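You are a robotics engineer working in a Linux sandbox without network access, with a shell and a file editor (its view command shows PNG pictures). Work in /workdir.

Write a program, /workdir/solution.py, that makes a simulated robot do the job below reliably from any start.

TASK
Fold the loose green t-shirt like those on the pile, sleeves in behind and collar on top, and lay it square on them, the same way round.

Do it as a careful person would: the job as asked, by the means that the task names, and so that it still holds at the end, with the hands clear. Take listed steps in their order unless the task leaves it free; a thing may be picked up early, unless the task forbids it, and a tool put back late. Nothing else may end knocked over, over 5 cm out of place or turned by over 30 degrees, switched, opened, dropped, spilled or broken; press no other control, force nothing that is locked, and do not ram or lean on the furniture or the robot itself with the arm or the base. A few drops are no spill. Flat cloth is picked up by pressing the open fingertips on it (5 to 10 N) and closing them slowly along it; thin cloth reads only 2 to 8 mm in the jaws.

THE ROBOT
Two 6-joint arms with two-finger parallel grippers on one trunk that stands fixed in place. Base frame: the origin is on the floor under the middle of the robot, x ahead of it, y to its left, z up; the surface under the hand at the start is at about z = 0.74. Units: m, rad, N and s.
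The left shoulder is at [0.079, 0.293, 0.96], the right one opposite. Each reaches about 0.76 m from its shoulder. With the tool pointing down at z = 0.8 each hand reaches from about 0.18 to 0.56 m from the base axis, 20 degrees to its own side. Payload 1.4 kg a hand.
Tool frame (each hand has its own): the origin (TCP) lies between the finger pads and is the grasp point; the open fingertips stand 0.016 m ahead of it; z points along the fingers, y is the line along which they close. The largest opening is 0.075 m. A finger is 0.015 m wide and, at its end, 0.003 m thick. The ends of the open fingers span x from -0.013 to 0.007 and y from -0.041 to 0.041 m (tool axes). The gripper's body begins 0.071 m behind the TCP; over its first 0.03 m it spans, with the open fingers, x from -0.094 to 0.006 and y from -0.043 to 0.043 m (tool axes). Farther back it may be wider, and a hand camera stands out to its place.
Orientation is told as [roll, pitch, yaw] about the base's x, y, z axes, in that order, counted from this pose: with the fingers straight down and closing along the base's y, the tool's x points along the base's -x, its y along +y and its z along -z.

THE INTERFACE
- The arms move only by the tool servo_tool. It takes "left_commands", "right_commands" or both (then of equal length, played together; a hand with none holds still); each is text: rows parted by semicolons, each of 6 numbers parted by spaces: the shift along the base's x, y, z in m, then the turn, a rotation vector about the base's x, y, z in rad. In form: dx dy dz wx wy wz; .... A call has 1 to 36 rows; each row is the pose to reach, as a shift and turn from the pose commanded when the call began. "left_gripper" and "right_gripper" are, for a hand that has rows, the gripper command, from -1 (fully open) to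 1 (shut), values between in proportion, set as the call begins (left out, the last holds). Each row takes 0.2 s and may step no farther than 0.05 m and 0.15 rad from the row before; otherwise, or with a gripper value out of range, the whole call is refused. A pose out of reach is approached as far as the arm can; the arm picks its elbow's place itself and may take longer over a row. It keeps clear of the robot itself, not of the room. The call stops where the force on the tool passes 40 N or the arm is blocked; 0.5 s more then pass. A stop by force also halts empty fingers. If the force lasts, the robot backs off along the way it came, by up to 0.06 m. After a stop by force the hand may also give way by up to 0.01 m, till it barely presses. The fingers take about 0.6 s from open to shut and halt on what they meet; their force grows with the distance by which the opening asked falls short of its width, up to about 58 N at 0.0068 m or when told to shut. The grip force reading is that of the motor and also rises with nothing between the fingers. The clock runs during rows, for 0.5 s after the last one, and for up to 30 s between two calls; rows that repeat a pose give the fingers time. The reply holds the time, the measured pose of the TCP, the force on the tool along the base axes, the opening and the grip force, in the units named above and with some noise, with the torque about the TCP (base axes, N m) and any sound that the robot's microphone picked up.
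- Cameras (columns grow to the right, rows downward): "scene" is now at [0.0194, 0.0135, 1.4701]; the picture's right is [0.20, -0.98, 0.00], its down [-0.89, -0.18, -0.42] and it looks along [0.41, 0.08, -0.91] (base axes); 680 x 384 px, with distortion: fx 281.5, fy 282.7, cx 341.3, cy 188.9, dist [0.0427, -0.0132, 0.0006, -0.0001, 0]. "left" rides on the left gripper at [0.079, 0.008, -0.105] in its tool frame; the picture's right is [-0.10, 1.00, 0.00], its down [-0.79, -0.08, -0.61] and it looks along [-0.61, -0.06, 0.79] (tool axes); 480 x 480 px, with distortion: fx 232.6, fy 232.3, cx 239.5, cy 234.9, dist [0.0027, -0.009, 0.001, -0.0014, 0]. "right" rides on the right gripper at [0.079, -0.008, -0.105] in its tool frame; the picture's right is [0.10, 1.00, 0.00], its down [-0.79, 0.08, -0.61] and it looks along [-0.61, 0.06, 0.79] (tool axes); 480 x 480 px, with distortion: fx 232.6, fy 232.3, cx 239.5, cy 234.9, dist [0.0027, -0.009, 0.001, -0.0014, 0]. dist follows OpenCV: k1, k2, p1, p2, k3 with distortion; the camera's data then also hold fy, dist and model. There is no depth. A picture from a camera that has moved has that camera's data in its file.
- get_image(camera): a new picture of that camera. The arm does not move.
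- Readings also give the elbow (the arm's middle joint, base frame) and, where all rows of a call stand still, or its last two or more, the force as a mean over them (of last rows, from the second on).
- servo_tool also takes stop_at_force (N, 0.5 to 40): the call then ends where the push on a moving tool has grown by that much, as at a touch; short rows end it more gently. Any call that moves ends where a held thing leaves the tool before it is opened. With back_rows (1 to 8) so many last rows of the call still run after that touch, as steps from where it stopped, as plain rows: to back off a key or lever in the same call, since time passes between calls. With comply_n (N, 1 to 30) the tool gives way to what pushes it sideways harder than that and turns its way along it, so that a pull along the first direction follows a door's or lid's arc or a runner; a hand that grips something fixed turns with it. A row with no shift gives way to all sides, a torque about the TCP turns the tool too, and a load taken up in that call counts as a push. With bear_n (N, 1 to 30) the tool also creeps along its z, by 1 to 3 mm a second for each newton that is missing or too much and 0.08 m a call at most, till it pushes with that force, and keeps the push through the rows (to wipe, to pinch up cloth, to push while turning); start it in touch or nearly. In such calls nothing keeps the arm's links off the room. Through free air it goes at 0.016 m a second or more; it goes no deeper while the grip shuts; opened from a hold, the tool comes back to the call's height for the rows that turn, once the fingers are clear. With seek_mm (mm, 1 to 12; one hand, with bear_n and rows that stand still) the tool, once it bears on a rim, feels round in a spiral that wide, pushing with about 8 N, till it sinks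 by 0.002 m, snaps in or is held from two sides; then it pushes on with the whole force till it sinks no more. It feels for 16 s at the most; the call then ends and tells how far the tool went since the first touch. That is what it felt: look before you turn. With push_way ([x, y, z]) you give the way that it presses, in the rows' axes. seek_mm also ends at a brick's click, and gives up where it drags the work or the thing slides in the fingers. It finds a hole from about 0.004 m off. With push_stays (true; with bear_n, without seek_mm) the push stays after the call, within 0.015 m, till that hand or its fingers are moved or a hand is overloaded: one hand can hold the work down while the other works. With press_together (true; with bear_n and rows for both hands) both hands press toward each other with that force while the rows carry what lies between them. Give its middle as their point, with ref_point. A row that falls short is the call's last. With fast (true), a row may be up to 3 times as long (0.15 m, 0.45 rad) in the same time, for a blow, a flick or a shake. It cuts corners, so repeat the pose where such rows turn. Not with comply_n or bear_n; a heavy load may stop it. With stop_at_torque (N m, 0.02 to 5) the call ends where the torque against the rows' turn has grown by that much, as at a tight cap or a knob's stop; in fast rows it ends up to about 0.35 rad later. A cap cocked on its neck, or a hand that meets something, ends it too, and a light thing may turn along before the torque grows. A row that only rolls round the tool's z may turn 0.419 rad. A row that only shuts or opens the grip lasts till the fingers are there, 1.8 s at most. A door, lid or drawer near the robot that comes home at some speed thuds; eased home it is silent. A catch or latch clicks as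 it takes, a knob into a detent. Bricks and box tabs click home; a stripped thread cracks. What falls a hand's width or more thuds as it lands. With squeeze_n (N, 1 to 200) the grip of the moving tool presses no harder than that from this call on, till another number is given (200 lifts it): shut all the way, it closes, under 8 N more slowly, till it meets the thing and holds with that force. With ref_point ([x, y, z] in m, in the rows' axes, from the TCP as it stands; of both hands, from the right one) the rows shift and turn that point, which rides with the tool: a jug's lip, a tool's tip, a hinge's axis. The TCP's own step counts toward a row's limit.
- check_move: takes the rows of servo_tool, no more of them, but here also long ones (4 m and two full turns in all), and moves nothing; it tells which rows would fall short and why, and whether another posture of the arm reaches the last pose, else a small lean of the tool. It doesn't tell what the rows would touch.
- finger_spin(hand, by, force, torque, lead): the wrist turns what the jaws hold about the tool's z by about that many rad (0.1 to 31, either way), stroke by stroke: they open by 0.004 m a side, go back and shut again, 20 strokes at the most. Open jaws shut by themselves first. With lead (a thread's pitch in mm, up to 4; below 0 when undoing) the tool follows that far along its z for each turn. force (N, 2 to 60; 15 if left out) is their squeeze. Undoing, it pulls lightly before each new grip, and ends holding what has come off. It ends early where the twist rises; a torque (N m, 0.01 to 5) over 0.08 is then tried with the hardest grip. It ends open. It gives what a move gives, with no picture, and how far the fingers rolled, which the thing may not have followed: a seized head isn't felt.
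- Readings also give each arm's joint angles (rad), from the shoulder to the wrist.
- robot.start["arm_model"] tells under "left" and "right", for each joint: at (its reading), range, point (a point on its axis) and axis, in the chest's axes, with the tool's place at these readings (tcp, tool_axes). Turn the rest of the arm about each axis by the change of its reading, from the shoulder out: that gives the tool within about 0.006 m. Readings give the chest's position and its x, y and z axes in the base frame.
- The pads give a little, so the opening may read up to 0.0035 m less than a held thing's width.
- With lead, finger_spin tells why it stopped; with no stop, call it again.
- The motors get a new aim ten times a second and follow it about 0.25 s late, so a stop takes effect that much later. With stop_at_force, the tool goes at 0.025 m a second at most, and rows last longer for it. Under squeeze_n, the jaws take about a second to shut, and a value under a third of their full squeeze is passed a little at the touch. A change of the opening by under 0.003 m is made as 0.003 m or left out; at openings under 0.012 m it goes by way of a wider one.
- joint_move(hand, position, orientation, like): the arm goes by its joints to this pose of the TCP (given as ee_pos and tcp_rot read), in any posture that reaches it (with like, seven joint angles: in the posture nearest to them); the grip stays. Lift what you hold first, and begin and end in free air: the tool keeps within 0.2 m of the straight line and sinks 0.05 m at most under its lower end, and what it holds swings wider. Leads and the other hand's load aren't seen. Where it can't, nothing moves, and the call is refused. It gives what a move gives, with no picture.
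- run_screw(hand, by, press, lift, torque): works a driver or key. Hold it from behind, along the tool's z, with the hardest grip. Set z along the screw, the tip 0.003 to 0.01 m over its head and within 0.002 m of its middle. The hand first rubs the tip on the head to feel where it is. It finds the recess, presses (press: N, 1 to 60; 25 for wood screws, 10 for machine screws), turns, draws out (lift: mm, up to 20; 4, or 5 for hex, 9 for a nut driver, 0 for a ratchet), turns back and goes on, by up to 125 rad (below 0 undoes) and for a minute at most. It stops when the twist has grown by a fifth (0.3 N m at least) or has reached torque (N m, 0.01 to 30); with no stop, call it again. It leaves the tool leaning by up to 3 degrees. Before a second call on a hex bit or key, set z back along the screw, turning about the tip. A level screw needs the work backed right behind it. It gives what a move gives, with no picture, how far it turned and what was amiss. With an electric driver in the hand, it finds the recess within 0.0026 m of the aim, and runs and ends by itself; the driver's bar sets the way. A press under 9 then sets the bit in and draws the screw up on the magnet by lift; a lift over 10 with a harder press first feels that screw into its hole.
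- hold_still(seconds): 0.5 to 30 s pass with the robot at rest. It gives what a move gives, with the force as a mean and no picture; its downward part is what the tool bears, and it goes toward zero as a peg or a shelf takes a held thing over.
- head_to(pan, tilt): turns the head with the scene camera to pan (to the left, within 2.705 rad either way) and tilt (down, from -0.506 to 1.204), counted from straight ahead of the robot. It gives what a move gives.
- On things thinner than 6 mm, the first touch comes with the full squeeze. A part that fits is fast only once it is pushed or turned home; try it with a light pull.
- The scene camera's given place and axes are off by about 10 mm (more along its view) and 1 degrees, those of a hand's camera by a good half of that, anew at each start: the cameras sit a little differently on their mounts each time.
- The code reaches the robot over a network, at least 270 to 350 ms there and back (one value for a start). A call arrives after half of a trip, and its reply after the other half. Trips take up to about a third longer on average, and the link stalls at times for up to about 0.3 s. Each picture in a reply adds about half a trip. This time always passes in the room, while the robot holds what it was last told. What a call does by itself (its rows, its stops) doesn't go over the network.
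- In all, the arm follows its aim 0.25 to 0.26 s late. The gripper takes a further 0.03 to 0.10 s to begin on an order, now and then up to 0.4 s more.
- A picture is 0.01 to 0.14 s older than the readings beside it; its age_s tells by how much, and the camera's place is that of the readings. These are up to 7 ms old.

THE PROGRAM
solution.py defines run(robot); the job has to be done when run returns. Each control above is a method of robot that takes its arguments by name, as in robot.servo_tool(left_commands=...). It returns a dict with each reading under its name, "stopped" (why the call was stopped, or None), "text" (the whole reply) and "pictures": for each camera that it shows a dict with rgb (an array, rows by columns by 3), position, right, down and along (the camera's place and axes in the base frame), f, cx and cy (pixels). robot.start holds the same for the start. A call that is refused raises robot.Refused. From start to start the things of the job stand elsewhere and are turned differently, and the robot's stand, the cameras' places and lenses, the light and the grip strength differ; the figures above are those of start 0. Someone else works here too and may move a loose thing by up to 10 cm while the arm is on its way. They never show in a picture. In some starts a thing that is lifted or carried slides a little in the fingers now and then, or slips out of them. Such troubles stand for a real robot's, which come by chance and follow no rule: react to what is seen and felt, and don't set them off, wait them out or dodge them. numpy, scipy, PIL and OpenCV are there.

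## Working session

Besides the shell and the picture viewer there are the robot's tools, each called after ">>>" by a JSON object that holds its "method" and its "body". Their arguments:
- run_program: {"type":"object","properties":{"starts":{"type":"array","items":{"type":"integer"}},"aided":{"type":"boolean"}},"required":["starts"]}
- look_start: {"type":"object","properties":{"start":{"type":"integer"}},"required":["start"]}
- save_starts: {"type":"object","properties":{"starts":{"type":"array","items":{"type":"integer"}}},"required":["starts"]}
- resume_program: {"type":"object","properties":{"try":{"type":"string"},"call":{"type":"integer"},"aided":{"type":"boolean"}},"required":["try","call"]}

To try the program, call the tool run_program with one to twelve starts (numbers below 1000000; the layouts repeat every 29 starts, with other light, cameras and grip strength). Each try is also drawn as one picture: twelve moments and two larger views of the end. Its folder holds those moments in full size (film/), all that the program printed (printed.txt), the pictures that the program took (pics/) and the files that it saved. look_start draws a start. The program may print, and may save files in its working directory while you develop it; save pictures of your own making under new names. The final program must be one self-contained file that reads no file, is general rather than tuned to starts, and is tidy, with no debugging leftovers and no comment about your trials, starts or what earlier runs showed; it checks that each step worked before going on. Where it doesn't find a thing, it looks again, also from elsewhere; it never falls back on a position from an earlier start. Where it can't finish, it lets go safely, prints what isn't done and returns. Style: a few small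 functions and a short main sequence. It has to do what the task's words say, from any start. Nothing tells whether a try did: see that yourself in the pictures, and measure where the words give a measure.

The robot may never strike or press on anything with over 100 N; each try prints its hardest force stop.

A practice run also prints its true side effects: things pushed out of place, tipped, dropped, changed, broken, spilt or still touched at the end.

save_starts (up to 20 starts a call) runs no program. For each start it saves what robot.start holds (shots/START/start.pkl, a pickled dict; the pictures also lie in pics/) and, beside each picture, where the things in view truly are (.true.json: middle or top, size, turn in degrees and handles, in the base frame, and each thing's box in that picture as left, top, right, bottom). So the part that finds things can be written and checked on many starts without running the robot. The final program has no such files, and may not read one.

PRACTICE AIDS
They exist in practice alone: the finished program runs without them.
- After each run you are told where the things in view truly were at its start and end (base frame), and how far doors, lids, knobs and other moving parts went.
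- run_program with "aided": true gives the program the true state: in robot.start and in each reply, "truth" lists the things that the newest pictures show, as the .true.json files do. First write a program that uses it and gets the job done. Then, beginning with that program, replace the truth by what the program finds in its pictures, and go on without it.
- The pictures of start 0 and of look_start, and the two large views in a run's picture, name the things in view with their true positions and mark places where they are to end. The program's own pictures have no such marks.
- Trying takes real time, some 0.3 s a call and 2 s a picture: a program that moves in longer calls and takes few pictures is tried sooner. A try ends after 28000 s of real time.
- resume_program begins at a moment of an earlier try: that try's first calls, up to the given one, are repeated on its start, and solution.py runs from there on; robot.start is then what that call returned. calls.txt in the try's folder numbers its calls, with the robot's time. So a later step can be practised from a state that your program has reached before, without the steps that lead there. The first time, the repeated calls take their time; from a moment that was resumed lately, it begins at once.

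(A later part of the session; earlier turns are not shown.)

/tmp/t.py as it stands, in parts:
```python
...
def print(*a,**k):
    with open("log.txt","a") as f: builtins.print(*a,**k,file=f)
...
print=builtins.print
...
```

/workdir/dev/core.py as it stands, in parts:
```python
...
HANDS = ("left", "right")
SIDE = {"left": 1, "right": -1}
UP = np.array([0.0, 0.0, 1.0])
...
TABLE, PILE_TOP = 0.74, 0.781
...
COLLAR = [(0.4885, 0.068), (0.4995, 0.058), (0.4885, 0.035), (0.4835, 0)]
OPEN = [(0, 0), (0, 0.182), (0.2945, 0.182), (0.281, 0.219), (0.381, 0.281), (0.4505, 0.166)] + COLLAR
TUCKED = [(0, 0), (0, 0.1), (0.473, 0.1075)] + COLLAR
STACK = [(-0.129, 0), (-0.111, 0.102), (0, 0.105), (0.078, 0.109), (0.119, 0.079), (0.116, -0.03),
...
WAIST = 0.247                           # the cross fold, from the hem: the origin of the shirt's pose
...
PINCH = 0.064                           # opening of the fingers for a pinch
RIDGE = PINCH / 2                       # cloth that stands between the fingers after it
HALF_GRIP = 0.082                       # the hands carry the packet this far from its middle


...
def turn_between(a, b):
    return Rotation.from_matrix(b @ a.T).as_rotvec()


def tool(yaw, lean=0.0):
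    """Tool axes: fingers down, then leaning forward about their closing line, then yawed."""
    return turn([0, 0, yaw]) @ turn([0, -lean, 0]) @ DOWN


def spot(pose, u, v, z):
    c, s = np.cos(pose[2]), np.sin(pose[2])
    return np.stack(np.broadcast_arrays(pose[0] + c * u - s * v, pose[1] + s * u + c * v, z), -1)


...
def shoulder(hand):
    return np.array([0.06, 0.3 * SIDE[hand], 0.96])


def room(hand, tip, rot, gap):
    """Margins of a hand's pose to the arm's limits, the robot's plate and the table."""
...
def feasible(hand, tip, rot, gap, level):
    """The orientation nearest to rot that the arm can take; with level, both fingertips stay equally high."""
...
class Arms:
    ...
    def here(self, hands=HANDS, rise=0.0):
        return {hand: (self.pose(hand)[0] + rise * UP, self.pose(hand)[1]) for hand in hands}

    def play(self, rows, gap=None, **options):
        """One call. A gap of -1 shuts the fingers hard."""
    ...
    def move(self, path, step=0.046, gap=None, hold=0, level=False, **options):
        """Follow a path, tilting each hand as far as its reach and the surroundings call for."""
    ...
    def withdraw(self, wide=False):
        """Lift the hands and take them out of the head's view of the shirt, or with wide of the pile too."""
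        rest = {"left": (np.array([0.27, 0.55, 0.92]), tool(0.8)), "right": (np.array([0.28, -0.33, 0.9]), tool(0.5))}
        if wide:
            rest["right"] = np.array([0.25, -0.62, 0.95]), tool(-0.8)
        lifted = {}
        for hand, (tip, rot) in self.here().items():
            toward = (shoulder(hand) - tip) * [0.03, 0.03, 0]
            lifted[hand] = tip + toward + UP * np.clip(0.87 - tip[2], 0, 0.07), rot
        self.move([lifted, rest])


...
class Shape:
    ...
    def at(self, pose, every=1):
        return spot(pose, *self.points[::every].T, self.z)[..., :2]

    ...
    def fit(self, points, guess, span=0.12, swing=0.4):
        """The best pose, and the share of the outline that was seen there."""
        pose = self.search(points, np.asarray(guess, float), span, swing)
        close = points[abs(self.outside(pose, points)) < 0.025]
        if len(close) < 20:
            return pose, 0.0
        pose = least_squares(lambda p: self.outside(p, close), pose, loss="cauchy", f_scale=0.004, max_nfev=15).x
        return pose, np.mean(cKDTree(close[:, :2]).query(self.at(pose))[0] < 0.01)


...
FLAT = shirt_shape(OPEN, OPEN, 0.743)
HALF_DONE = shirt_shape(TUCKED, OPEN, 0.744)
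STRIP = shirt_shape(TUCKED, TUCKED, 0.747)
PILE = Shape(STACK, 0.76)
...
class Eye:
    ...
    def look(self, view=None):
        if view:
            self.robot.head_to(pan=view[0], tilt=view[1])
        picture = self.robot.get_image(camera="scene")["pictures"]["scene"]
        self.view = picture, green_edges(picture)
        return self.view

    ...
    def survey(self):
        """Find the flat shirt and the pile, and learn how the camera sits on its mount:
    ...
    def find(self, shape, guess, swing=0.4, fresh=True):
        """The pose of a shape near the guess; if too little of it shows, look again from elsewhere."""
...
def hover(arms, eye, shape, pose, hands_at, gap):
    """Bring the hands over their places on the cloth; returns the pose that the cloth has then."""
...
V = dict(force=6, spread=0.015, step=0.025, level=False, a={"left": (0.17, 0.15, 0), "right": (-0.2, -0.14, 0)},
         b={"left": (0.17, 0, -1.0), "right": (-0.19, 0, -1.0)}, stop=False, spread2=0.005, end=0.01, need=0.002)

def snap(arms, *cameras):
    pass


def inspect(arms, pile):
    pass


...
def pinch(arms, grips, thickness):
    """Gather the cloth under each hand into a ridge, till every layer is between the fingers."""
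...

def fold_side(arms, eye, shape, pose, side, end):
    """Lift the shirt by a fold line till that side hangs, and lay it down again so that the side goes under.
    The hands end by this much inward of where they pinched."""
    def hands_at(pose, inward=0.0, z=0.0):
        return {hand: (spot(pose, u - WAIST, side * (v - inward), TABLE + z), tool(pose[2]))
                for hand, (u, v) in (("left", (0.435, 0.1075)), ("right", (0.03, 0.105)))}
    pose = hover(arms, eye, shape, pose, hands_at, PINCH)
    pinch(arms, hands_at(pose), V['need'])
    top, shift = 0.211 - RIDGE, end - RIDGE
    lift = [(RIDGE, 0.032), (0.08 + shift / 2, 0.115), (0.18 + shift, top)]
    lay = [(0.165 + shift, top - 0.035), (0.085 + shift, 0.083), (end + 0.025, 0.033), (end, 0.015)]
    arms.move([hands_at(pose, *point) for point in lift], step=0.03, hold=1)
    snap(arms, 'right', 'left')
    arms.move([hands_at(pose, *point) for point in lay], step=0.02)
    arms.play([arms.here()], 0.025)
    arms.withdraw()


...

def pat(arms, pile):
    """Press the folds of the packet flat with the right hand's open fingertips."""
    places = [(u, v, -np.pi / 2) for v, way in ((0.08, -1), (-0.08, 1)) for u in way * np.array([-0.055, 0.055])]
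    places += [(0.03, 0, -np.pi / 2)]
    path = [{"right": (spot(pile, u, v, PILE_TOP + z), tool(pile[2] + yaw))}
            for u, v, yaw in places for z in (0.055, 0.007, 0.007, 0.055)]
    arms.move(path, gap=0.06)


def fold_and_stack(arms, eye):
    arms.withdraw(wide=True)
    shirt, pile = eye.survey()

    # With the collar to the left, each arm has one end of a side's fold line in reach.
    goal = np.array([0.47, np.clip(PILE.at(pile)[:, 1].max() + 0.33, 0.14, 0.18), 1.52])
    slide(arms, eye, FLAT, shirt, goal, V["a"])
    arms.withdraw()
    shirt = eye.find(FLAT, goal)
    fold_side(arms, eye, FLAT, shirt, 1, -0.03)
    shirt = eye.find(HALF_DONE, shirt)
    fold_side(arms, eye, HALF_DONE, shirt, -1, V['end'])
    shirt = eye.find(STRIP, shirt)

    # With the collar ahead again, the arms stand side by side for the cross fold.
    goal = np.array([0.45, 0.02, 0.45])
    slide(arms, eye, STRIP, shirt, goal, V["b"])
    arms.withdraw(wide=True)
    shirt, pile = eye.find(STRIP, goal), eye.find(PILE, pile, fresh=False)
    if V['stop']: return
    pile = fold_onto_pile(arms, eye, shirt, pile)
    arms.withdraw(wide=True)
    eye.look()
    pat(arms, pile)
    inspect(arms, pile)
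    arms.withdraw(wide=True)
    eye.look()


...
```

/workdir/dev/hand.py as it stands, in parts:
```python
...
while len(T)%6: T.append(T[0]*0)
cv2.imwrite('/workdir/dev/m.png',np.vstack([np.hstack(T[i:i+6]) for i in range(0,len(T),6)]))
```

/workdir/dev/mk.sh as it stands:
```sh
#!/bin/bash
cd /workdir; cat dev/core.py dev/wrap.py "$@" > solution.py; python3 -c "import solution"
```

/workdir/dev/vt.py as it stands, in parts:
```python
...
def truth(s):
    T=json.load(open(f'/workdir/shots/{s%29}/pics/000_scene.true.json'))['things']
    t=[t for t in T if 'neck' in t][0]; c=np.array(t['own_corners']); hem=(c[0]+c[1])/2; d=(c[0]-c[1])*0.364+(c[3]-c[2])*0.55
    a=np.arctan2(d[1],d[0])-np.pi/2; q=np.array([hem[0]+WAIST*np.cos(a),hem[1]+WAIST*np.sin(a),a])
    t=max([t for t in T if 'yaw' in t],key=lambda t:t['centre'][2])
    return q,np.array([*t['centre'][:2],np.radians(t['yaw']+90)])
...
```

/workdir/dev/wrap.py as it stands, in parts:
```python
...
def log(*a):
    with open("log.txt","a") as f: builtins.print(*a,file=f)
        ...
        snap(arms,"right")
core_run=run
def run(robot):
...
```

>>> {"method": "resume_program", "body": {"try": "020_start12", "call": 53, "aided": true}}

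```text
start 12: the program ran to its end; ended at 144 s after 19 calls; force stops 0; side effects: work shirt is still touched; picture: runs/021_start12/film.png
truly, at the start (base frame, m): green t-shirt middle [0.519, 0.158, 0.742], its own corners (two of the hem, then the upper outer ends) [[0.236, 0.302, 0.742], [0.288, -0.059, 0.743], [0.684, -0.095, 0.743], [0.605, 0.448, 0.743]], the middle of its top edge [0.741, 0.19, 0.742], 100% lying open; folded green t-shirt middle [0.464, -0.288, 0.771], turned -107.0 degrees; folded green t-shirt middle [0.46, -0.281, 0.75], turned -109.0 degrees
truly, at the end (base frame, m): green t-shirt middle [0.465, 0.031, 0.943], its own corners (two of the hem, then the upper outer ends) [[0.406, 0.117, 0.814], [0.51, -0.028, 0.82], [0.454, 0.021, 0.88], [0.444, 0.061, 0.881]], the middle of its top edge [0.5, 0.036, 0.831], 11% lying open; folded green t-shirt middle [0.464, -0.288, 0.771], turned -107.0 degrees; folded green t-shirt middle [0.46, -0.281, 0.75], turned -109.0 degrees
0 0 neck (  24   -2 -219) hem (  -4   95 -234) (   6  -57 -233) slv (  -5   19 -158) ( -18   -2 -168) [0.6, 0.3, 0.4] 0.0073 0.0061
0.25 0 neck (  -5  -19 -205) hem (  -2   49 -229) (  12  -35 -214) slv ( -17   -1 -148) ( -38  -15 -148) [1.5, -0.2, 0.5] 0.0073 0.0061
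0.5 0 neck ( -18  -13 -201) hem (   1   36 -222) (   3  -26 -214) slv ( -26    2 -142) ( -45   -5 -144) [1.6, -0.8, -0.2] 0.0073 0.0061
0.5 0.015 neck ( -15  -13 -201) hem (   1   39 -222) (   4  -37 -213) slv ( -19    2 -142) ( -39   -7 -143) [2.1, -0.3, 0.5] 0.0073 0.0061
0.25 0.015 neck (  13   -7 -207) hem (  -2   64 -224) (  12  -50 -217) slv ( -11   13 -146) ( -27   -5 -150) [-2.5, 1.4, -1.3] 0.0073 0.0061
0 0.015 neck (  30   -8 -209) hem (   2   89 -226) (  14  -61 -221) slv (  -4   27 -153) ( -13   -3 -156) [-2.0, 0.6, -2.1] 0.0073 0.0061
0 0.03 neck (  30  -14 -207) hem (  -3   93 -230) (  15  -66 -218) slv (  -1   31 -157) ( -11   -9 -153) [1.5, -1.3, 1.3] 0.0073 0.0061
0 0 neck (  25   -7 -212) hem (   0   89 -226) (  15  -57 -223) slv (  -3   26 -155) ( -16   -2 -158) [-3.0, 1.6, -1.5] 0.0073 0.0061
-0.2 0 neck (  38  -14 -210) hem (  -7  103 -226) (  18  -74 -220) slv (   1   35 -160) ( -10   -5 -160) [3.3, -1.2, 1.2] 0.0073 0.0061
```

```bash
cd /workdir/dev; cat > crop.py <<'EOF'
"""crop.py x0 y0 x1 y1 scale cols files..."""
import sys,cv2,numpy as np
x0,y0,x1,y1=map(int,sys.argv[1:5]); s=float(sys.argv[5]); n=int(sys.argv[6])
T=[]
for f in sys.argv[7:]:
    im=cv2.resize(cv2.imread(f)[y0:y1,x0:x1],None,fx=s,fy=s,interpolation=cv2.INTER_CUBIC); im=(255*(im/255.)**0.7).astype(np.uint8)
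    cv2.putText(im,f.split('/')[-1][:3],(4,16),0,0.5,(0,0,255)); T.append(im)
while len(T)%n: T.append(T[0]*0)
cv2.imwrite('/workdir/dev/m.png',np.vstack([np.hstack(T[i:i+n]) for i in range(0,len(T),n)]))
EOF
ls ../runs/021_start12/pics/*.png | tail -12; python3 crop.py 240 60 440 260 2 3 $(ls ../runs/021_start12/pics/*scene.png | tail -9)
```

```text
../runs/021_start12/pics/071_scene.png
../runs/021_start12/pics/073_scene.png
../runs/021_start12/pics/075_scene.png
../runs/021_start12/pics/077_scene.png
../runs/021_start12/pics/079_scene.png
../runs/021_start12/pics/081_scene.png
../runs/021_start12/pics/083_scene.png
../runs/021_start12/pics/085_scene.png
../runs/021_start12/pics/087_scene.png
```

View /workdir/dev/m.png

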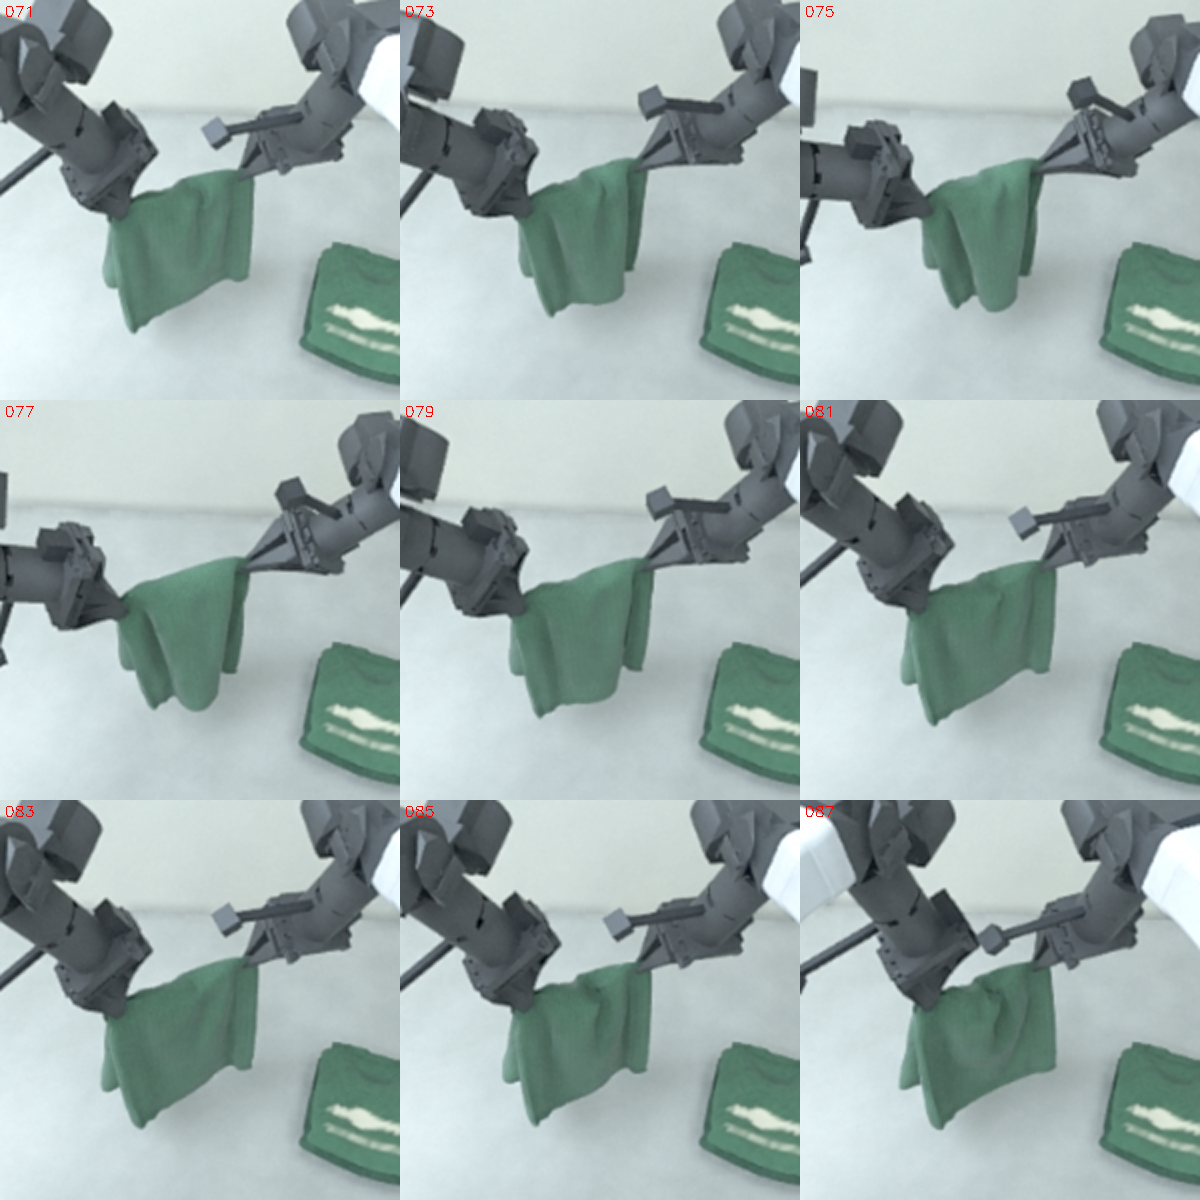

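```bash
cd /workdir/dev; cp core.py core_020.py; python3 - <<'EOF'
import re
s=open('core.py').read()
def rep(a,b,n=1):
    global s
    assert s.count(a)>=1,a
    s=s.replace(a,b)
rep("TUCKED = [(0, 0), (0, 0.1), (0.473, 0.1075)] + COLLAR","TUCKED = [(0, 0), (0, 0.095), (0.476, 0.1)] + COLLAR")
rep("""RIDGE = PINCH / 2                       # cloth that stands between the fingers after it
HALF_GRIP = 0.082                       # the hands carry the packet this far from its middle
""","""RIDGE = 0.022                           # cloth that stands between the fingers after it
""")
rep("""loss="cauchy", f_scale=0.004, max_nfev=15).x
        return pose, np.mean(cKDTree(close[:, :2]).query(self.at(pose))[0] < 0.01)""","""loss="cauchy", f_scale=0.008, max_nfev=15).x
        return pose, np.mean(cKDTree(close[:, :2]).query(self.at(pose))[0] < 0.015)""")
rep("""        self.move([lifted, rest])""","""        path = [lifted, rest]
        if "left" in lifted and lifted["left"][0][1] < -0.05:
            path.insert(1, {"left": (np.array([0.36, 0.02, 0.92]), tool(-0.8, 0.5)), "right": rest["right"]})
        self.move(path)""")
rep("""b={"left": (0.17, 0, -1.0), "right": (-0.19, 0, -1.0)}, stop=False, spread2=0.005, end=0.01, need=0.002)""",
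"""b={"left": (0.155, 0.008, -1.0), "right": (-0.19, 0, -1.0)}, stop=False, spread2=0.005, end=0.008, end1=-0.02, need=0.002,
         h1=(0.097, 0.095), h2=(0.1, 0.095), grip=0.055, leans=(0.7, -0.35), taut=0.006, crease=False, u0=0.095, u1=-0.102)""")
a=s.index("def fold_side"); b=s.index("def pat(")
s=s[:a]+'''def fold_side(arms, eye, shape, pose, side, line, end):
    """Lift the shirt by a fold line till that side hangs, and lay it down again so that the side goes under.
    The hands end by this much inward of where they pinched."""
    def hands_at(pose, inward=0.0, z=0.0):
        return {hand: (spot(pose, u - WAIST, side * (v - inward), TABLE + z), tool(pose[2]))
                for hand, u, v in zip(HANDS, (0.435, 0.03), line)}
    pose = hover(arms, eye, shape, pose, hands_at, PINCH)
    pinch(arms, hands_at(pose), V['need'])
    lift = [(0.03, 0.032), (0.085 + end / 2, 0.115), (0.165 + end, 0.173)]
    lay = [(0.16 + end, 0.135), (0.1 + end, 0.075), (0.04 + end, 0.022), (end, 0.014)]
    arms.move([hands_at(pose, *point) for point in lift], step=0.03, hold=1)
    arms.move([hands_at(pose, *point) for point in lay], step=0.02)
    arms.play([arms.here()], 0.025)
    arms.withdraw()


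def carrying(pose, u, z, taut=0.0):
    """The hands on the cross fold of a packet; they lean away from each other to leave room."""
    return {hand: (spot(pose, u, SIDE[hand] * (V['grip'] + taut), z), tool(pose[2] - np.pi / 2, lean))
            for hand, lean in zip(HANDS, V['leans'])}


def landing(pile):
    """The path that lays the hanging packet on the pile, from the far edge toward the near one.
    Where the left arm cannot reach the far edge, the packet comes down turned and is drawn round a bend."""
    start, end, low = V['u0'], V['u1'], PILE_TOP + 0.022
    descent = [(start, 0.25), (start, 0.215), (start - 0.015, 0.19), (start - 0.105, 0.105), (end + 0.025, 0.042)]
    taut = V['taut']

    def overreach(row):
        offset = row["left"][0] - shoulder("left")
        return np.hypot(np.hypot(*offset[:2]) - 0.02, offset[2]) - 0.755

    def bent(angle):
        pivot = spot(pile, end, 0.21, 0)
        return np.r_[spot(np.r_[pivot[:2], pile[2] + angle], -end, -0.21, 0)[:2], pile[2] + angle]
    last = carrying(pile, end, low, taut)
    toward = (shoulder("left") - last["left"][0]) * [1, 1, 0]
    pile = pile + toward / np.linalg.norm(toward) * max(overreach(last), 0)
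    for bend in np.arange(0, 0.9, 0.04):
        path = [carrying(bent(bend), u, PILE_TOP + z, taut) for u, z in descent]
        if max(map(overreach, path)) < 0:
            break
    return path + [carrying(bent(angle), end, low + 0.02 * angle, taut) for angle in np.linspace(bend, 0, 1 + int(bend / 0.1 + 0.9))]


def fold_onto_pile(arms, eye, pose, pile):
    """Pick the strip up by its waist, so that it hangs doubled, and lay it on the pile; returns the pile's pose."""
    def hands_at(pose, z=TABLE + 0.005, taut=0.0):
        return carrying(pose, 0, z, taut)
    pose = hover(arms, eye, STRIP, pose, hands_at, PINCH)
    pinch(arms, hands_at(pose), V['need'])
    arms.move([hands_at(pose, 0.8, V['taut']), hands_at(pose, 1.04, V['taut'])], step=0.035)
    eye.look()
    path = landing(pile)
    arms.move(path[:1], step=0.035, hold=2)
    eye.look()
    arms.move(path[1:], step=0.02, hold=2)
    arms.play([arms.here()], 0.025)
    return pile


def crease(arms, pose):
    path = [{hand: (spot(pose, u + du, v, TABLE + z), tool(pose[2] - np.pi / 2)) for hand, du in zip(HANDS, (0.12, -0.14))}
            for v in (0.09, -0.09) for u in (-0.06, -0.03, 0.03, 0.06) for z in (0.04, -0.004, -0.004, 0.04)]
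    arms.move([{h: (p + 0.04 * UP, r) for h, (p, r) in path[0].items()}] + path, gap=0.06, step=0.03)
    arms.withdraw()


'''+s[b:]
rep("""    fold_side(arms, eye, FLAT, shirt, 1, -0.03)""","""    fold_side(arms, eye, FLAT, shirt, 1, V['h1'], V['end1'])""")
rep("""    fold_side(arms, eye, HALF_DONE, shirt, -1, V['end'])
    shirt = eye.find(STRIP, shirt)
""","""    fold_side(arms, eye, HALF_DONE, shirt, -1, V['h2'], V['end'])
    shirt = eye.find(STRIP, shirt)
    if V['crease']:
        crease(arms, shirt)
        shirt = eye.find(STRIP, shirt)
""")
rep("""    shirt, pile = eye.survey()
""","""    shirt, pile = eye.survey()
    inspect(arms, pile, False)
""")
rep("def inspect(arms, pile):","def inspect(arms, pile, full=True):")
rep("""    goal = np.array([0.45, 0.02, 0.45])""","""    goal = np.array([0.45, np.clip(PILE.at(pile)[:, 1].max() + 0.23, 0.02, 0.07), 0.45])""")
open('core.py','w').write(s)
w=open('wrap.py').read()
a=w.index("def inspect"); b=w.index("core_run=run")
w=w[:a]+'''def inspect(arms,pile,full=True):
    r=tool(-np.pi/2,-0.9); tip=spot(pile,0,0,1.13)-r@[0.079,-0.008,-0.121]
    views=[(tip,r)]+([(spot(pile,0.17,-0.06,0.87),tool(pile[2]-2.4,-0.1))] if full and 0 else [])
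    for p,r in views:
        try: arms.move([{"right":(p,r)}],gap=0.074)
        except Trouble as e: log("inspect",e)
        snap(arms,"right")
    if full:
        try: arms.move([{"right":(spot(pile,0,-0.2,0.86),tool(pile[2]+np.pi/2,-0.1))}],gap=0.074)
        except Trouble as e: log("inspect",e)
        snap(arms,"right")
    else: arms.withdraw()
'''+w[b:]
open('wrap.py','w').write(w)
EOF
cat > var.py <<'EOF'
ORDER=[2,5,0,12,7,1,3,4,6,8,9,10]
def variant(n):
    k=ORDER.index(n)
    V.update(grip=(0.05,0.062)[k%2],leans=((0.75,-0.4),(0.7,-0.3))[k%2],crease=k in (0,3,6,7))
    log(V)
EOF
python3 - <<'EOF'
import sys; sys.path.insert(0,'/workdir/dev')
import core,vt,numpy as np
from core import *
for n in range(29):
    q,pile=vt.truth(n); r=tool(-np.pi/2,-0.9); tip=spot(pile,0,0,1.13)-r@[0.079,-0.008,-0.121]
    f=feasible('right',tip,r,0.074,False)
    p2=spot(pile,0,-0.2,0.86); r2=tool(pile[2]+np.pi/2,-0.1); f2=feasible('right',p2,r2,0.074,False)
    print(n,pile[:2].round(3),round(np.degrees(pile[2])),round(np.degrees(np.linalg.norm(turn_between(r,f)))),room('right',tip,f,0.074).min().round(3),round(np.degrees(np.linalg.norm(turn_between(r2,f2)))),room('right',p2,f2,0.074).min().round(3))
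EOF
python3 ks.py
```

```text
0 [ 0.274 -0.411] 4 25 -0.0 27 -0.0
1 [ 0.444 -0.317] -4 6 -0.0 0 0.008
2 [ 0.428 -0.303] 13 4 -0.0 9 -0.0
3 [ 0.418 -0.345] 1 9 -0.0 5 -0.0
4 [ 0.427 -0.472] 21 28 -0.0 34 -0.001
5 [ 0.416 -0.337] 13 8 -0.0 14 -0.0
6 [ 0.365 -0.396] 30 17 -0.0 34 -0.001
7 [ 0.423 -0.335] 13 8 -0.0 14 -0.0
8 [ 0.398 -0.412] 30 19 -0.0 34 -0.001
9 [ 0.316 -0.299] -5 2 -0.0 1 -0.0
10 [ 0.402 -0.302] 6 3 -0.0 5 -0.0
11 [ 0.328 -0.374] 34 15 -0.0 36 -0.001
12 [ 0.464 -0.288] -17 4 -0.0 0 0.01
13 [ 0.288 -0.448] 0 28 -0.0 27 -0.0
14 [ 0.36  -0.545] -11 38 -0.0 20 -0.0
15 [ 0.395 -0.311] -17 4 -0.0 0 0.015
16 [ 0.424 -0.391] -9 16 -0.0 2 -0.0
17 [ 0.4   -0.306] -7 3 -0.0 0 0.01
18 [ 0.295 -0.428] 22 25 -0.0 37 -0.001
19 [ 0.378 -0.414] -21 19 -0.0 0 0.003
20 [ 0.472 -0.345] -4 11 -0.0 0 0.004
21 [ 0.309 -0.29 ] 9 0 -0.0 11 -0.0
22 [ 0.355 -0.37 ] 10 13 -0.0 20 -0.0
23 [ 0.46  -0.434] 10 23 -0.0 20 -0.0
24 [ 0.411 -0.358] -1 11 -0.0 6 -0.0
25 [ 0.317 -0.401] -5 20 -0.0 16 -0.0
26 [ 0.311 -0.365] 19 14 -0.0 28 -0.0
27 [ 0.358 -0.348] -12 9 -0.0 0 0.001
28 [ 0.405 -0.43 ] 21 21 -0.0 30 -0.001
0 t 119 calls 38 cpu 0.6 ['34:fold_onto_pile:l c5 -9', '35:withdraw:l c5 -8']
1 t 119 calls 39 cpu 0.9 []
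2 t 119 calls 39 cpu 1.0 []
3 t 119 calls 39 cpu 1.0 []
4 t 118 calls 38 cpu 1.1 []
5 t 120 calls 39 cpu 1.0 []
6 t 117 calls 38 cpu 1.0 []
7 t 119 calls 39 cpu 1.0 []
8 t 118 calls 38 cpu 1.0 []
9 t 118 calls 39 cpu 0.8 ['34:fold_onto_pile:r c7 -5']
10 t 124 calls 40 cpu 1.0 []
11 t 117 calls 38 cpu 1.0 ['34:fold_onto_pile:l c7 -5']
12 t 120 calls 39 cpu 0.9 []
13 t 118 calls 38 cpu 0.7 ['34:fold_onto_pile:l c7 -5']
14 t 126 calls 39 cpu 1.1 ['33:fold_onto_pile:l c16 -21', '34:fold_onto_pile:l c17 -8']
15 t 119 calls 39 cpu 0.7 []
16 t 118 calls 38 cpu 0.7 []
17 t 119 calls 39 cpu 0.6 []
18 t 119 calls 39 cpu 0.7 ['34:fold_onto_pile:l c7 -4']
19 t 120 calls 38 cpu 0.8 []
20 t 119 calls 39 cpu 0.7 []
21 t 118 calls 39 cpu 0.6 ['34:fold_onto_pile:l c7 -5']
22 t 118 calls 38 cpu 0.6 []
23 t 118 calls 38 cpu 0.8 []
24 t 118 calls 39 cpu 0.6 []
25 t 118 calls 38 cpu 0.6 []
26 t 117 calls 38 cpu 0.7 ['34:fold_onto_pile:l c7 -4']
27 t 118 calls 38 cpu 0.7 []
28 t 117 calls 38 cpu 0.8 []
```

```bash
cd /workdir/dev; ./mk.sh dev/var.py
```

```text
(no output)
```

>>> {"method": "run_program", "body": {"starts": [2,5,0,12,7,1,3,4,6,8,9,10], "aided": true}}

```text
start 2: the program ran to its end; ended at 190 s after 72 calls; force stops 0; side effects: none; picture: runs/022_start2/film.png
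truly, at the start (base frame, m): green t-shirt middle [0.479, 0.176, 0.742], its own corners (two of the hem, then the upper outer ends) [[0.191, 0.311, 0.742], [0.255, -0.049, 0.743], [0.652, -0.072, 0.743], [0.556, 0.469, 0.743]], the middle of its top edge [0.7, 0.216, 0.742], 100% lying open; folded green t-shirt middle [0.428, -0.303, 0.771], turned -77.0 degrees; folded green t-shirt middle [0.421, -0.299, 0.75], turned -79.0 degrees
truly, at the end (base frame, m): green t-shirt middle [0.418, -0.304, 0.798], its own corners (two of the hem, then the upper outer ends) [[0.482, -0.258, 0.797], [0.514, -0.4, 0.784], [0.497, -0.303, 0.782], [0.448, -0.291, 0.793]], the middle of its top edge [0.534, -0.293, 0.785], 28% lying open; folded green t-shirt middle [0.428, -0.303, 0.771], turned -77.0 degrees; folded green t-shirt middle [0.421, -0.299, 0.75], turned -79.0 degrees

start 5: the program ran to its end; ended at 166 s after 68 calls; force stops 0; side effects: none; picture: runs/022_start5/film.png
truly, at the start (base frame, m): green t-shirt middle [0.555, 0.172, 0.742], its own corners (two of the hem, then the upper outer ends) [[0.329, 0.395, 0.742], [0.269, 0.036, 0.743], [0.634, -0.119, 0.743], [0.726, 0.422, 0.743]], the middle of its top edge [0.776, 0.135, 0.742], 100% lying open; folded green t-shirt middle [0.416, -0.337, 0.771], turned -77.0 degrees; folded green t-shirt middle [0.409, -0.333, 0.75], turned -80.0 degrees
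truly, at the end (base frame, m): green t-shirt middle [0.413, -0.324, 0.797], its own corners (two of the hem, then the upper outer ends) [[0.49, -0.241, 0.783], [0.489, -0.428, 0.779], [0.497, -0.35, 0.782], [0.483, -0.293, 0.792]], the middle of its top edge [0.518, -0.283, 0.784], 28% lying open; folded green t-shirt middle [0.416, -0.337, 0.771], turned -77.0 degrees; folded green t-shirt middle [0.409, -0.333, 0.75], turned -80.0 degrees

start 0: the program ran to its end; ended at 168 s after 67 calls; force stops 0; side effects: work shirt is still touched; picture: runs/022_start0/film.png
truly, at the start (base frame, m): green t-shirt middle [0.451, 0.04, 0.742], its own corners (two of the hem, then the upper outer ends) [[0.183, 0.209, 0.742], [0.201, -0.155, 0.743], [0.591, -0.227, 0.743], [0.564, 0.321, 0.743]], the middle of its top edge [0.675, 0.052, 0.742], 100% lying open; folded green t-shirt middle [0.274, -0.411, 0.771], turned -86.0 degrees; folded green t-shirt middle [0.268, -0.406, 0.75], turned -88.0 degrees
truly, at the end (base frame, m): green t-shirt middle [0.263, -0.43, 0.793], its own corners (two of the hem, then the upper outer ends) [[0.372, -0.394, 0.791], [0.36, -0.501, 0.784], [0.35, -0.418, 0.798], [0.302, -0.41, 0.786]], the middle of its top edge [0.376, -0.408, 0.79], 28% lying open; folded green t-shirt middle [0.274, -0.411, 0.771], turned -86.0 degrees; folded green t-shirt middle [0.268, -0.406, 0.75], turned -88.0 degrees

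start 12: the program ran to its end; ended at 195 s after 73 calls; force stops 0; side effects: none; picture: runs/022_start12/film.png
truly, at the start (base frame, m): green t-shirt middle [0.519, 0.158, 0.742], its own corners (two of the hem, then the upper outer ends) [[0.236, 0.302, 0.742], [0.288, -0.059, 0.743], [0.684, -0.095, 0.743], [0.605, 0.448, 0.743]], the middle of its top edge [0.741, 0.19, 0.742], 100% lying open; folded green t-shirt middle [0.464, -0.288, 0.771], turned -107.0 degrees; folded green t-shirt middle [0.46, -0.281, 0.75], turned -109.0 degrees
truly, at the end (base frame, m): green t-shirt middle [0.454, -0.287, 0.794], its own corners (two of the hem, then the upper outer ends) [[0.569, -0.28, 0.788], [0.512, -0.364, 0.795], [0.529, -0.276, 0.807], [0.487, -0.304, 0.794]], the middle of its top edge [0.57, -0.312, 0.786], 29% lying open; folded green t-shirt middle [0.464, -0.288, 0.771], turned -107.0 degrees

start 7: the program ran to its end; ended at 172 s after 68 calls; force stops 0; side effects: none; picture: runs/022_start7/film.png
truly, at the start (base frame, m): green t-shirt middle [0.555, 0.085, 0.742], its own corners (two of the hem, then the upper outer ends) [[0.284, 0.251, 0.742], [0.307, -0.113, 0.743], [0.699, -0.181, 0.743], [0.664, 0.367, 0.743]], the middle of its top edge [0.779, 0.099, 0.742], 100% lying open; folded green t-shirt middle [0.423, -0.335, 0.771], turned -77.0 degrees; folded green t-shirt middle [0.416, -0.331, 0.75], turned -80.0 degrees
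truly, at the end (base frame, m): green t-shirt middle [0.419, -0.347, 0.795], its own corners (two of the hem, then the upper outer ends) [[0.502, -0.281, 0.786], [0.506, -0.406, 0.783], [0.491, -0.314, 0.794], [0.464, -0.35, 0.794]], the middle of its top edge [0.537, -0.328, 0.783], 28% lying open; folded green t-shirt middle [0.423, -0.336, 0.771], turned -77.0 degrees; folded green t-shirt middle [0.416, -0.331, 0.75], turned -80.0 degrees

start 1: the program ran to its end; ended at 176 s after 68 calls; force stops 0; side effects: none; picture: runs/022_start1/film.png
truly, at the start (base frame, m): green t-shirt middle [0.553, 0.142, 0.742], its own corners (two of the hem, then the upper outer ends) [[0.28, 0.304, 0.742], [0.308, -0.06, 0.743], [0.7, -0.122, 0.743], [0.659, 0.425, 0.743]], the middle of its top edge [0.776, 0.158, 0.742], 100% lying open; folded green t-shirt middle [0.444, -0.317, 0.771], turned -94.0 degrees; folded green t-shirt middle [0.438, -0.311, 0.75], turned -97.0 degrees
truly, at the end (base frame, m): green t-shirt middle [0.433, -0.326, 0.795], its own corners (two of the hem, then the upper outer ends) [[0.521, -0.298, 0.792], [0.516, -0.385, 0.789], [0.497, -0.351, 0.788], [0.478, -0.327, 0.801]], the middle of its top edge [0.548, -0.336, 0.783], 29% lying open; folded green t-shirt middle [0.444, -0.317, 0.771], turned -94.0 degrees; folded green t-shirt middle [0.438, -0.311, 0.75], turned -97.0 degrees

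start 3: the program ran to its end; ended at 191 s after 72 calls; force stops 0; side effects: none; picture: runs/022_start3/film.png
truly, at the start (base frame, m): green t-shirt middle [0.448, 0.156, 0.742], its own corners (two of the hem, then the upper outer ends) [[0.181, 0.327, 0.742], [0.197, -0.037, 0.743], [0.587, -0.112, 0.743], [0.563, 0.436, 0.743]], the middle of its top edge [0.672, 0.166, 0.742], 100% lying open; folded green t-shirt middle [0.418, -0.345, 0.771], turned -89.0 degrees; folded green t-shirt middle [0.412, -0.339, 0.75], turned -91.0 degrees
truly, at the end (base frame, m): green t-shirt middle [0.399, -0.351, 0.795], its own corners (two of the hem, then the upper outer ends) [[0.493, -0.299, 0.793], [0.506, -0.416, 0.787], [0.468, -0.338, 0.801], [0.454, -0.337, 0.795]], the middle of its top edge [0.517, -0.37, 0.783], 28% lying open; folded green t-shirt middle [0.418, -0.345, 0.771], turned -89.0 degrees; folded green t-shirt middle [0.412, -0.339, 0.75], turned -91.0 degrees

start 4: the program ran to its end; ended at 196 s after 71 calls; force stops 0; side effects: none; picture: runs/022_start4/film.png
truly, at the start (base frame, m): green t-shirt middle [0.513, -0.018, 0.742], its own corners (two of the hem, then the upper outer ends) [[0.248, 0.156, 0.742], [0.259, -0.208, 0.743], [0.648, -0.288, 0.743], [0.631, 0.26, 0.743]], the middle of its top edge [0.737, -0.011, 0.742], 100% lying open; folded green t-shirt middle [0.427, -0.472, 0.771], turned -69.0 degrees; folded green t-shirt middle [0.419, -0.469, 0.75], turned -71.0 degrees
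truly, at the end (base frame, m): green t-shirt middle [0.406, -0.464, 0.792], its own corners (two of the hem, then the upper outer ends) [[0.477, -0.373, 0.787], [0.534, -0.56, 0.779], [0.483, -0.438, 0.788], [0.444, -0.44, 0.787]], the middle of its top edge [0.521, -0.418, 0.786], 31% lying open; folded green t-shirt middle [0.427, -0.473, 0.771], turned -69.0 degrees; folded green t-shirt middle [0.419, -0.469, 0.75], turned -71.0 degrees

start 6: the program ran to its end; ended at 145 s after 59 calls; force stops 0; side effects: work shirt is still touched; picture: runs/022_start6/film.png
truly, at the start (base frame, m): green t-shirt middle [0.486, 0.037, 0.742], its own corners (two of the hem, then the upper outer ends) [[0.193, 0.158, 0.742], [0.272, -0.198, 0.743], [0.669, -0.203, 0.743], [0.55, 0.332, 0.743]], the middle of its top edge [0.704, 0.086, 0.742], 100% lying open; folded green t-shirt middle [0.365, -0.396, 0.771], turned -60.0 degrees; folded green t-shirt middle [0.357, -0.394, 0.75], turned -63.0 degrees
truly, at the end (base frame, m): green t-shirt middle [0.367, -0.422, 0.797], its own corners (two of the hem, then the upper outer ends) [[0.419, -0.333, 0.785], [0.475, -0.472, 0.753], [0.43, -0.388, 0.783], [0.411, -0.414, 0.801]], the middle of its top edge [0.455, -0.362, 0.783], 28% lying open; folded green t-shirt middle [0.357, -0.394, 0.75], turned -63.0 degrees; folded green t-shirt middle [0.365, -0.396, 0.771], turned -60.0 degrees
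The shirt is not folded on the pile: a hand could not reach its place.

start 8: the program ran to its end; ended at 175 s after 68 calls; force stops 0; side effects: none; picture: runs/022_start8/film.png
truly, at the start (base frame, m): green t-shirt middle [0.469, 0.054, 0.742], its own corners (two of the hem, then the upper outer ends) [[0.215, 0.243, 0.742], [0.204, -0.121, 0.743], [0.588, -0.224, 0.743], [0.604, 0.324, 0.743]], the middle of its top edge [0.693, 0.047, 0.742], 100% lying open; folded green t-shirt middle [0.398, -0.412, 0.771], turned -60.0 degrees; folded green t-shirt middle [0.39, -0.41, 0.75], turned -63.0 degrees
truly, at the end (base frame, m): green t-shirt middle [0.403, -0.425, 0.795], its own corners (two of the hem, then the upper outer ends) [[0.463, -0.345, 0.79], [0.534, -0.456, 0.774], [0.495, -0.435, 0.791], [0.454, -0.403, 0.794]], the middle of its top edge [0.504, -0.371, 0.783], 28% lying open; folded green t-shirt middle [0.397, -0.413, 0.771], turned -60.0 degrees; folded green t-shirt middle [0.39, -0.411, 0.75], turned -63.0 degrees

start 9: the program ran to its end; ended at 139 s after 59 calls; force stops 0; side effects: none; picture: runs/022_start9/film.png
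truly, at the start (base frame, m): green t-shirt middle [0.465, 0.067, 0.742], its own corners (two of the hem, then the upper outer ends) [[0.187, 0.22, 0.742], [0.227, -0.143, 0.743], [0.621, -0.192, 0.743], [0.561, 0.354, 0.743]], the middle of its top edge [0.688, 0.092, 0.742], 100% lying open; folded green t-shirt middle [0.316, -0.299, 0.771], turned -95.0 degrees; folded green t-shirt middle [0.311, -0.293, 0.75], turned -97.0 degrees
truly, at the end (base frame, m): green t-shirt middle [0.463, 0.056, 0.748], its own corners (two of the hem, then the upper outer ends) [[0.244, -0.061, 0.742], [0.255, -0.108, 0.742], [0.554, 0.143, 0.745], [0.598, 0.075, 0.741]], the middle of its top edge [0.651, 0.142, 0.742], 47% lying open; folded green t-shirt middle [0.316, -0.299, 0.771], turned -95.0 degrees; folded green t-shirt middle [0.311, -0.293, 0.75], turned -97.0 degrees
The shirt is not folded on the pile: the shirt does not stay in its place.

start 10: the program ran to its end; ended at 137 s after 57 calls; force stops 0; side effects: work shirt is still touched; picture: runs/022_start10/film.png
truly, at the start (base frame, m): green t-shirt middle [0.493, 0.094, 0.742], its own corners (two of the hem, then the upper outer ends) [[0.205, 0.229, 0.742], [0.269, -0.131, 0.743], [0.666, -0.154, 0.743], [0.57, 0.387, 0.743]], the middle of its top edge [0.713, 0.134, 0.742], 100% lying open; folded green t-shirt middle [0.402, -0.302, 0.771], turned -84.0 degrees; folded green t-shirt middle [0.396, -0.297, 0.75], turned -87.0 degrees
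truly, at the end (base frame, m): green t-shirt middle [0.492, -0.314, 0.888], its own corners (two of the hem, then the upper outer ends) [[0.496, -0.256, 0.786], [0.496, -0.426, 0.805], [0.49, -0.383, 0.807], [0.485, -0.298, 0.829]], the middle of its top edge [0.496, -0.301, 0.785], 15% lying open; folded green t-shirt middle [0.402, -0.302, 0.771], turned -84.0 degrees; folded green t-shirt middle [0.396, -0.297, 0.75], turned -87.0 degrees
The shirt is not folded on the pile: a hand could not reach its place.
```

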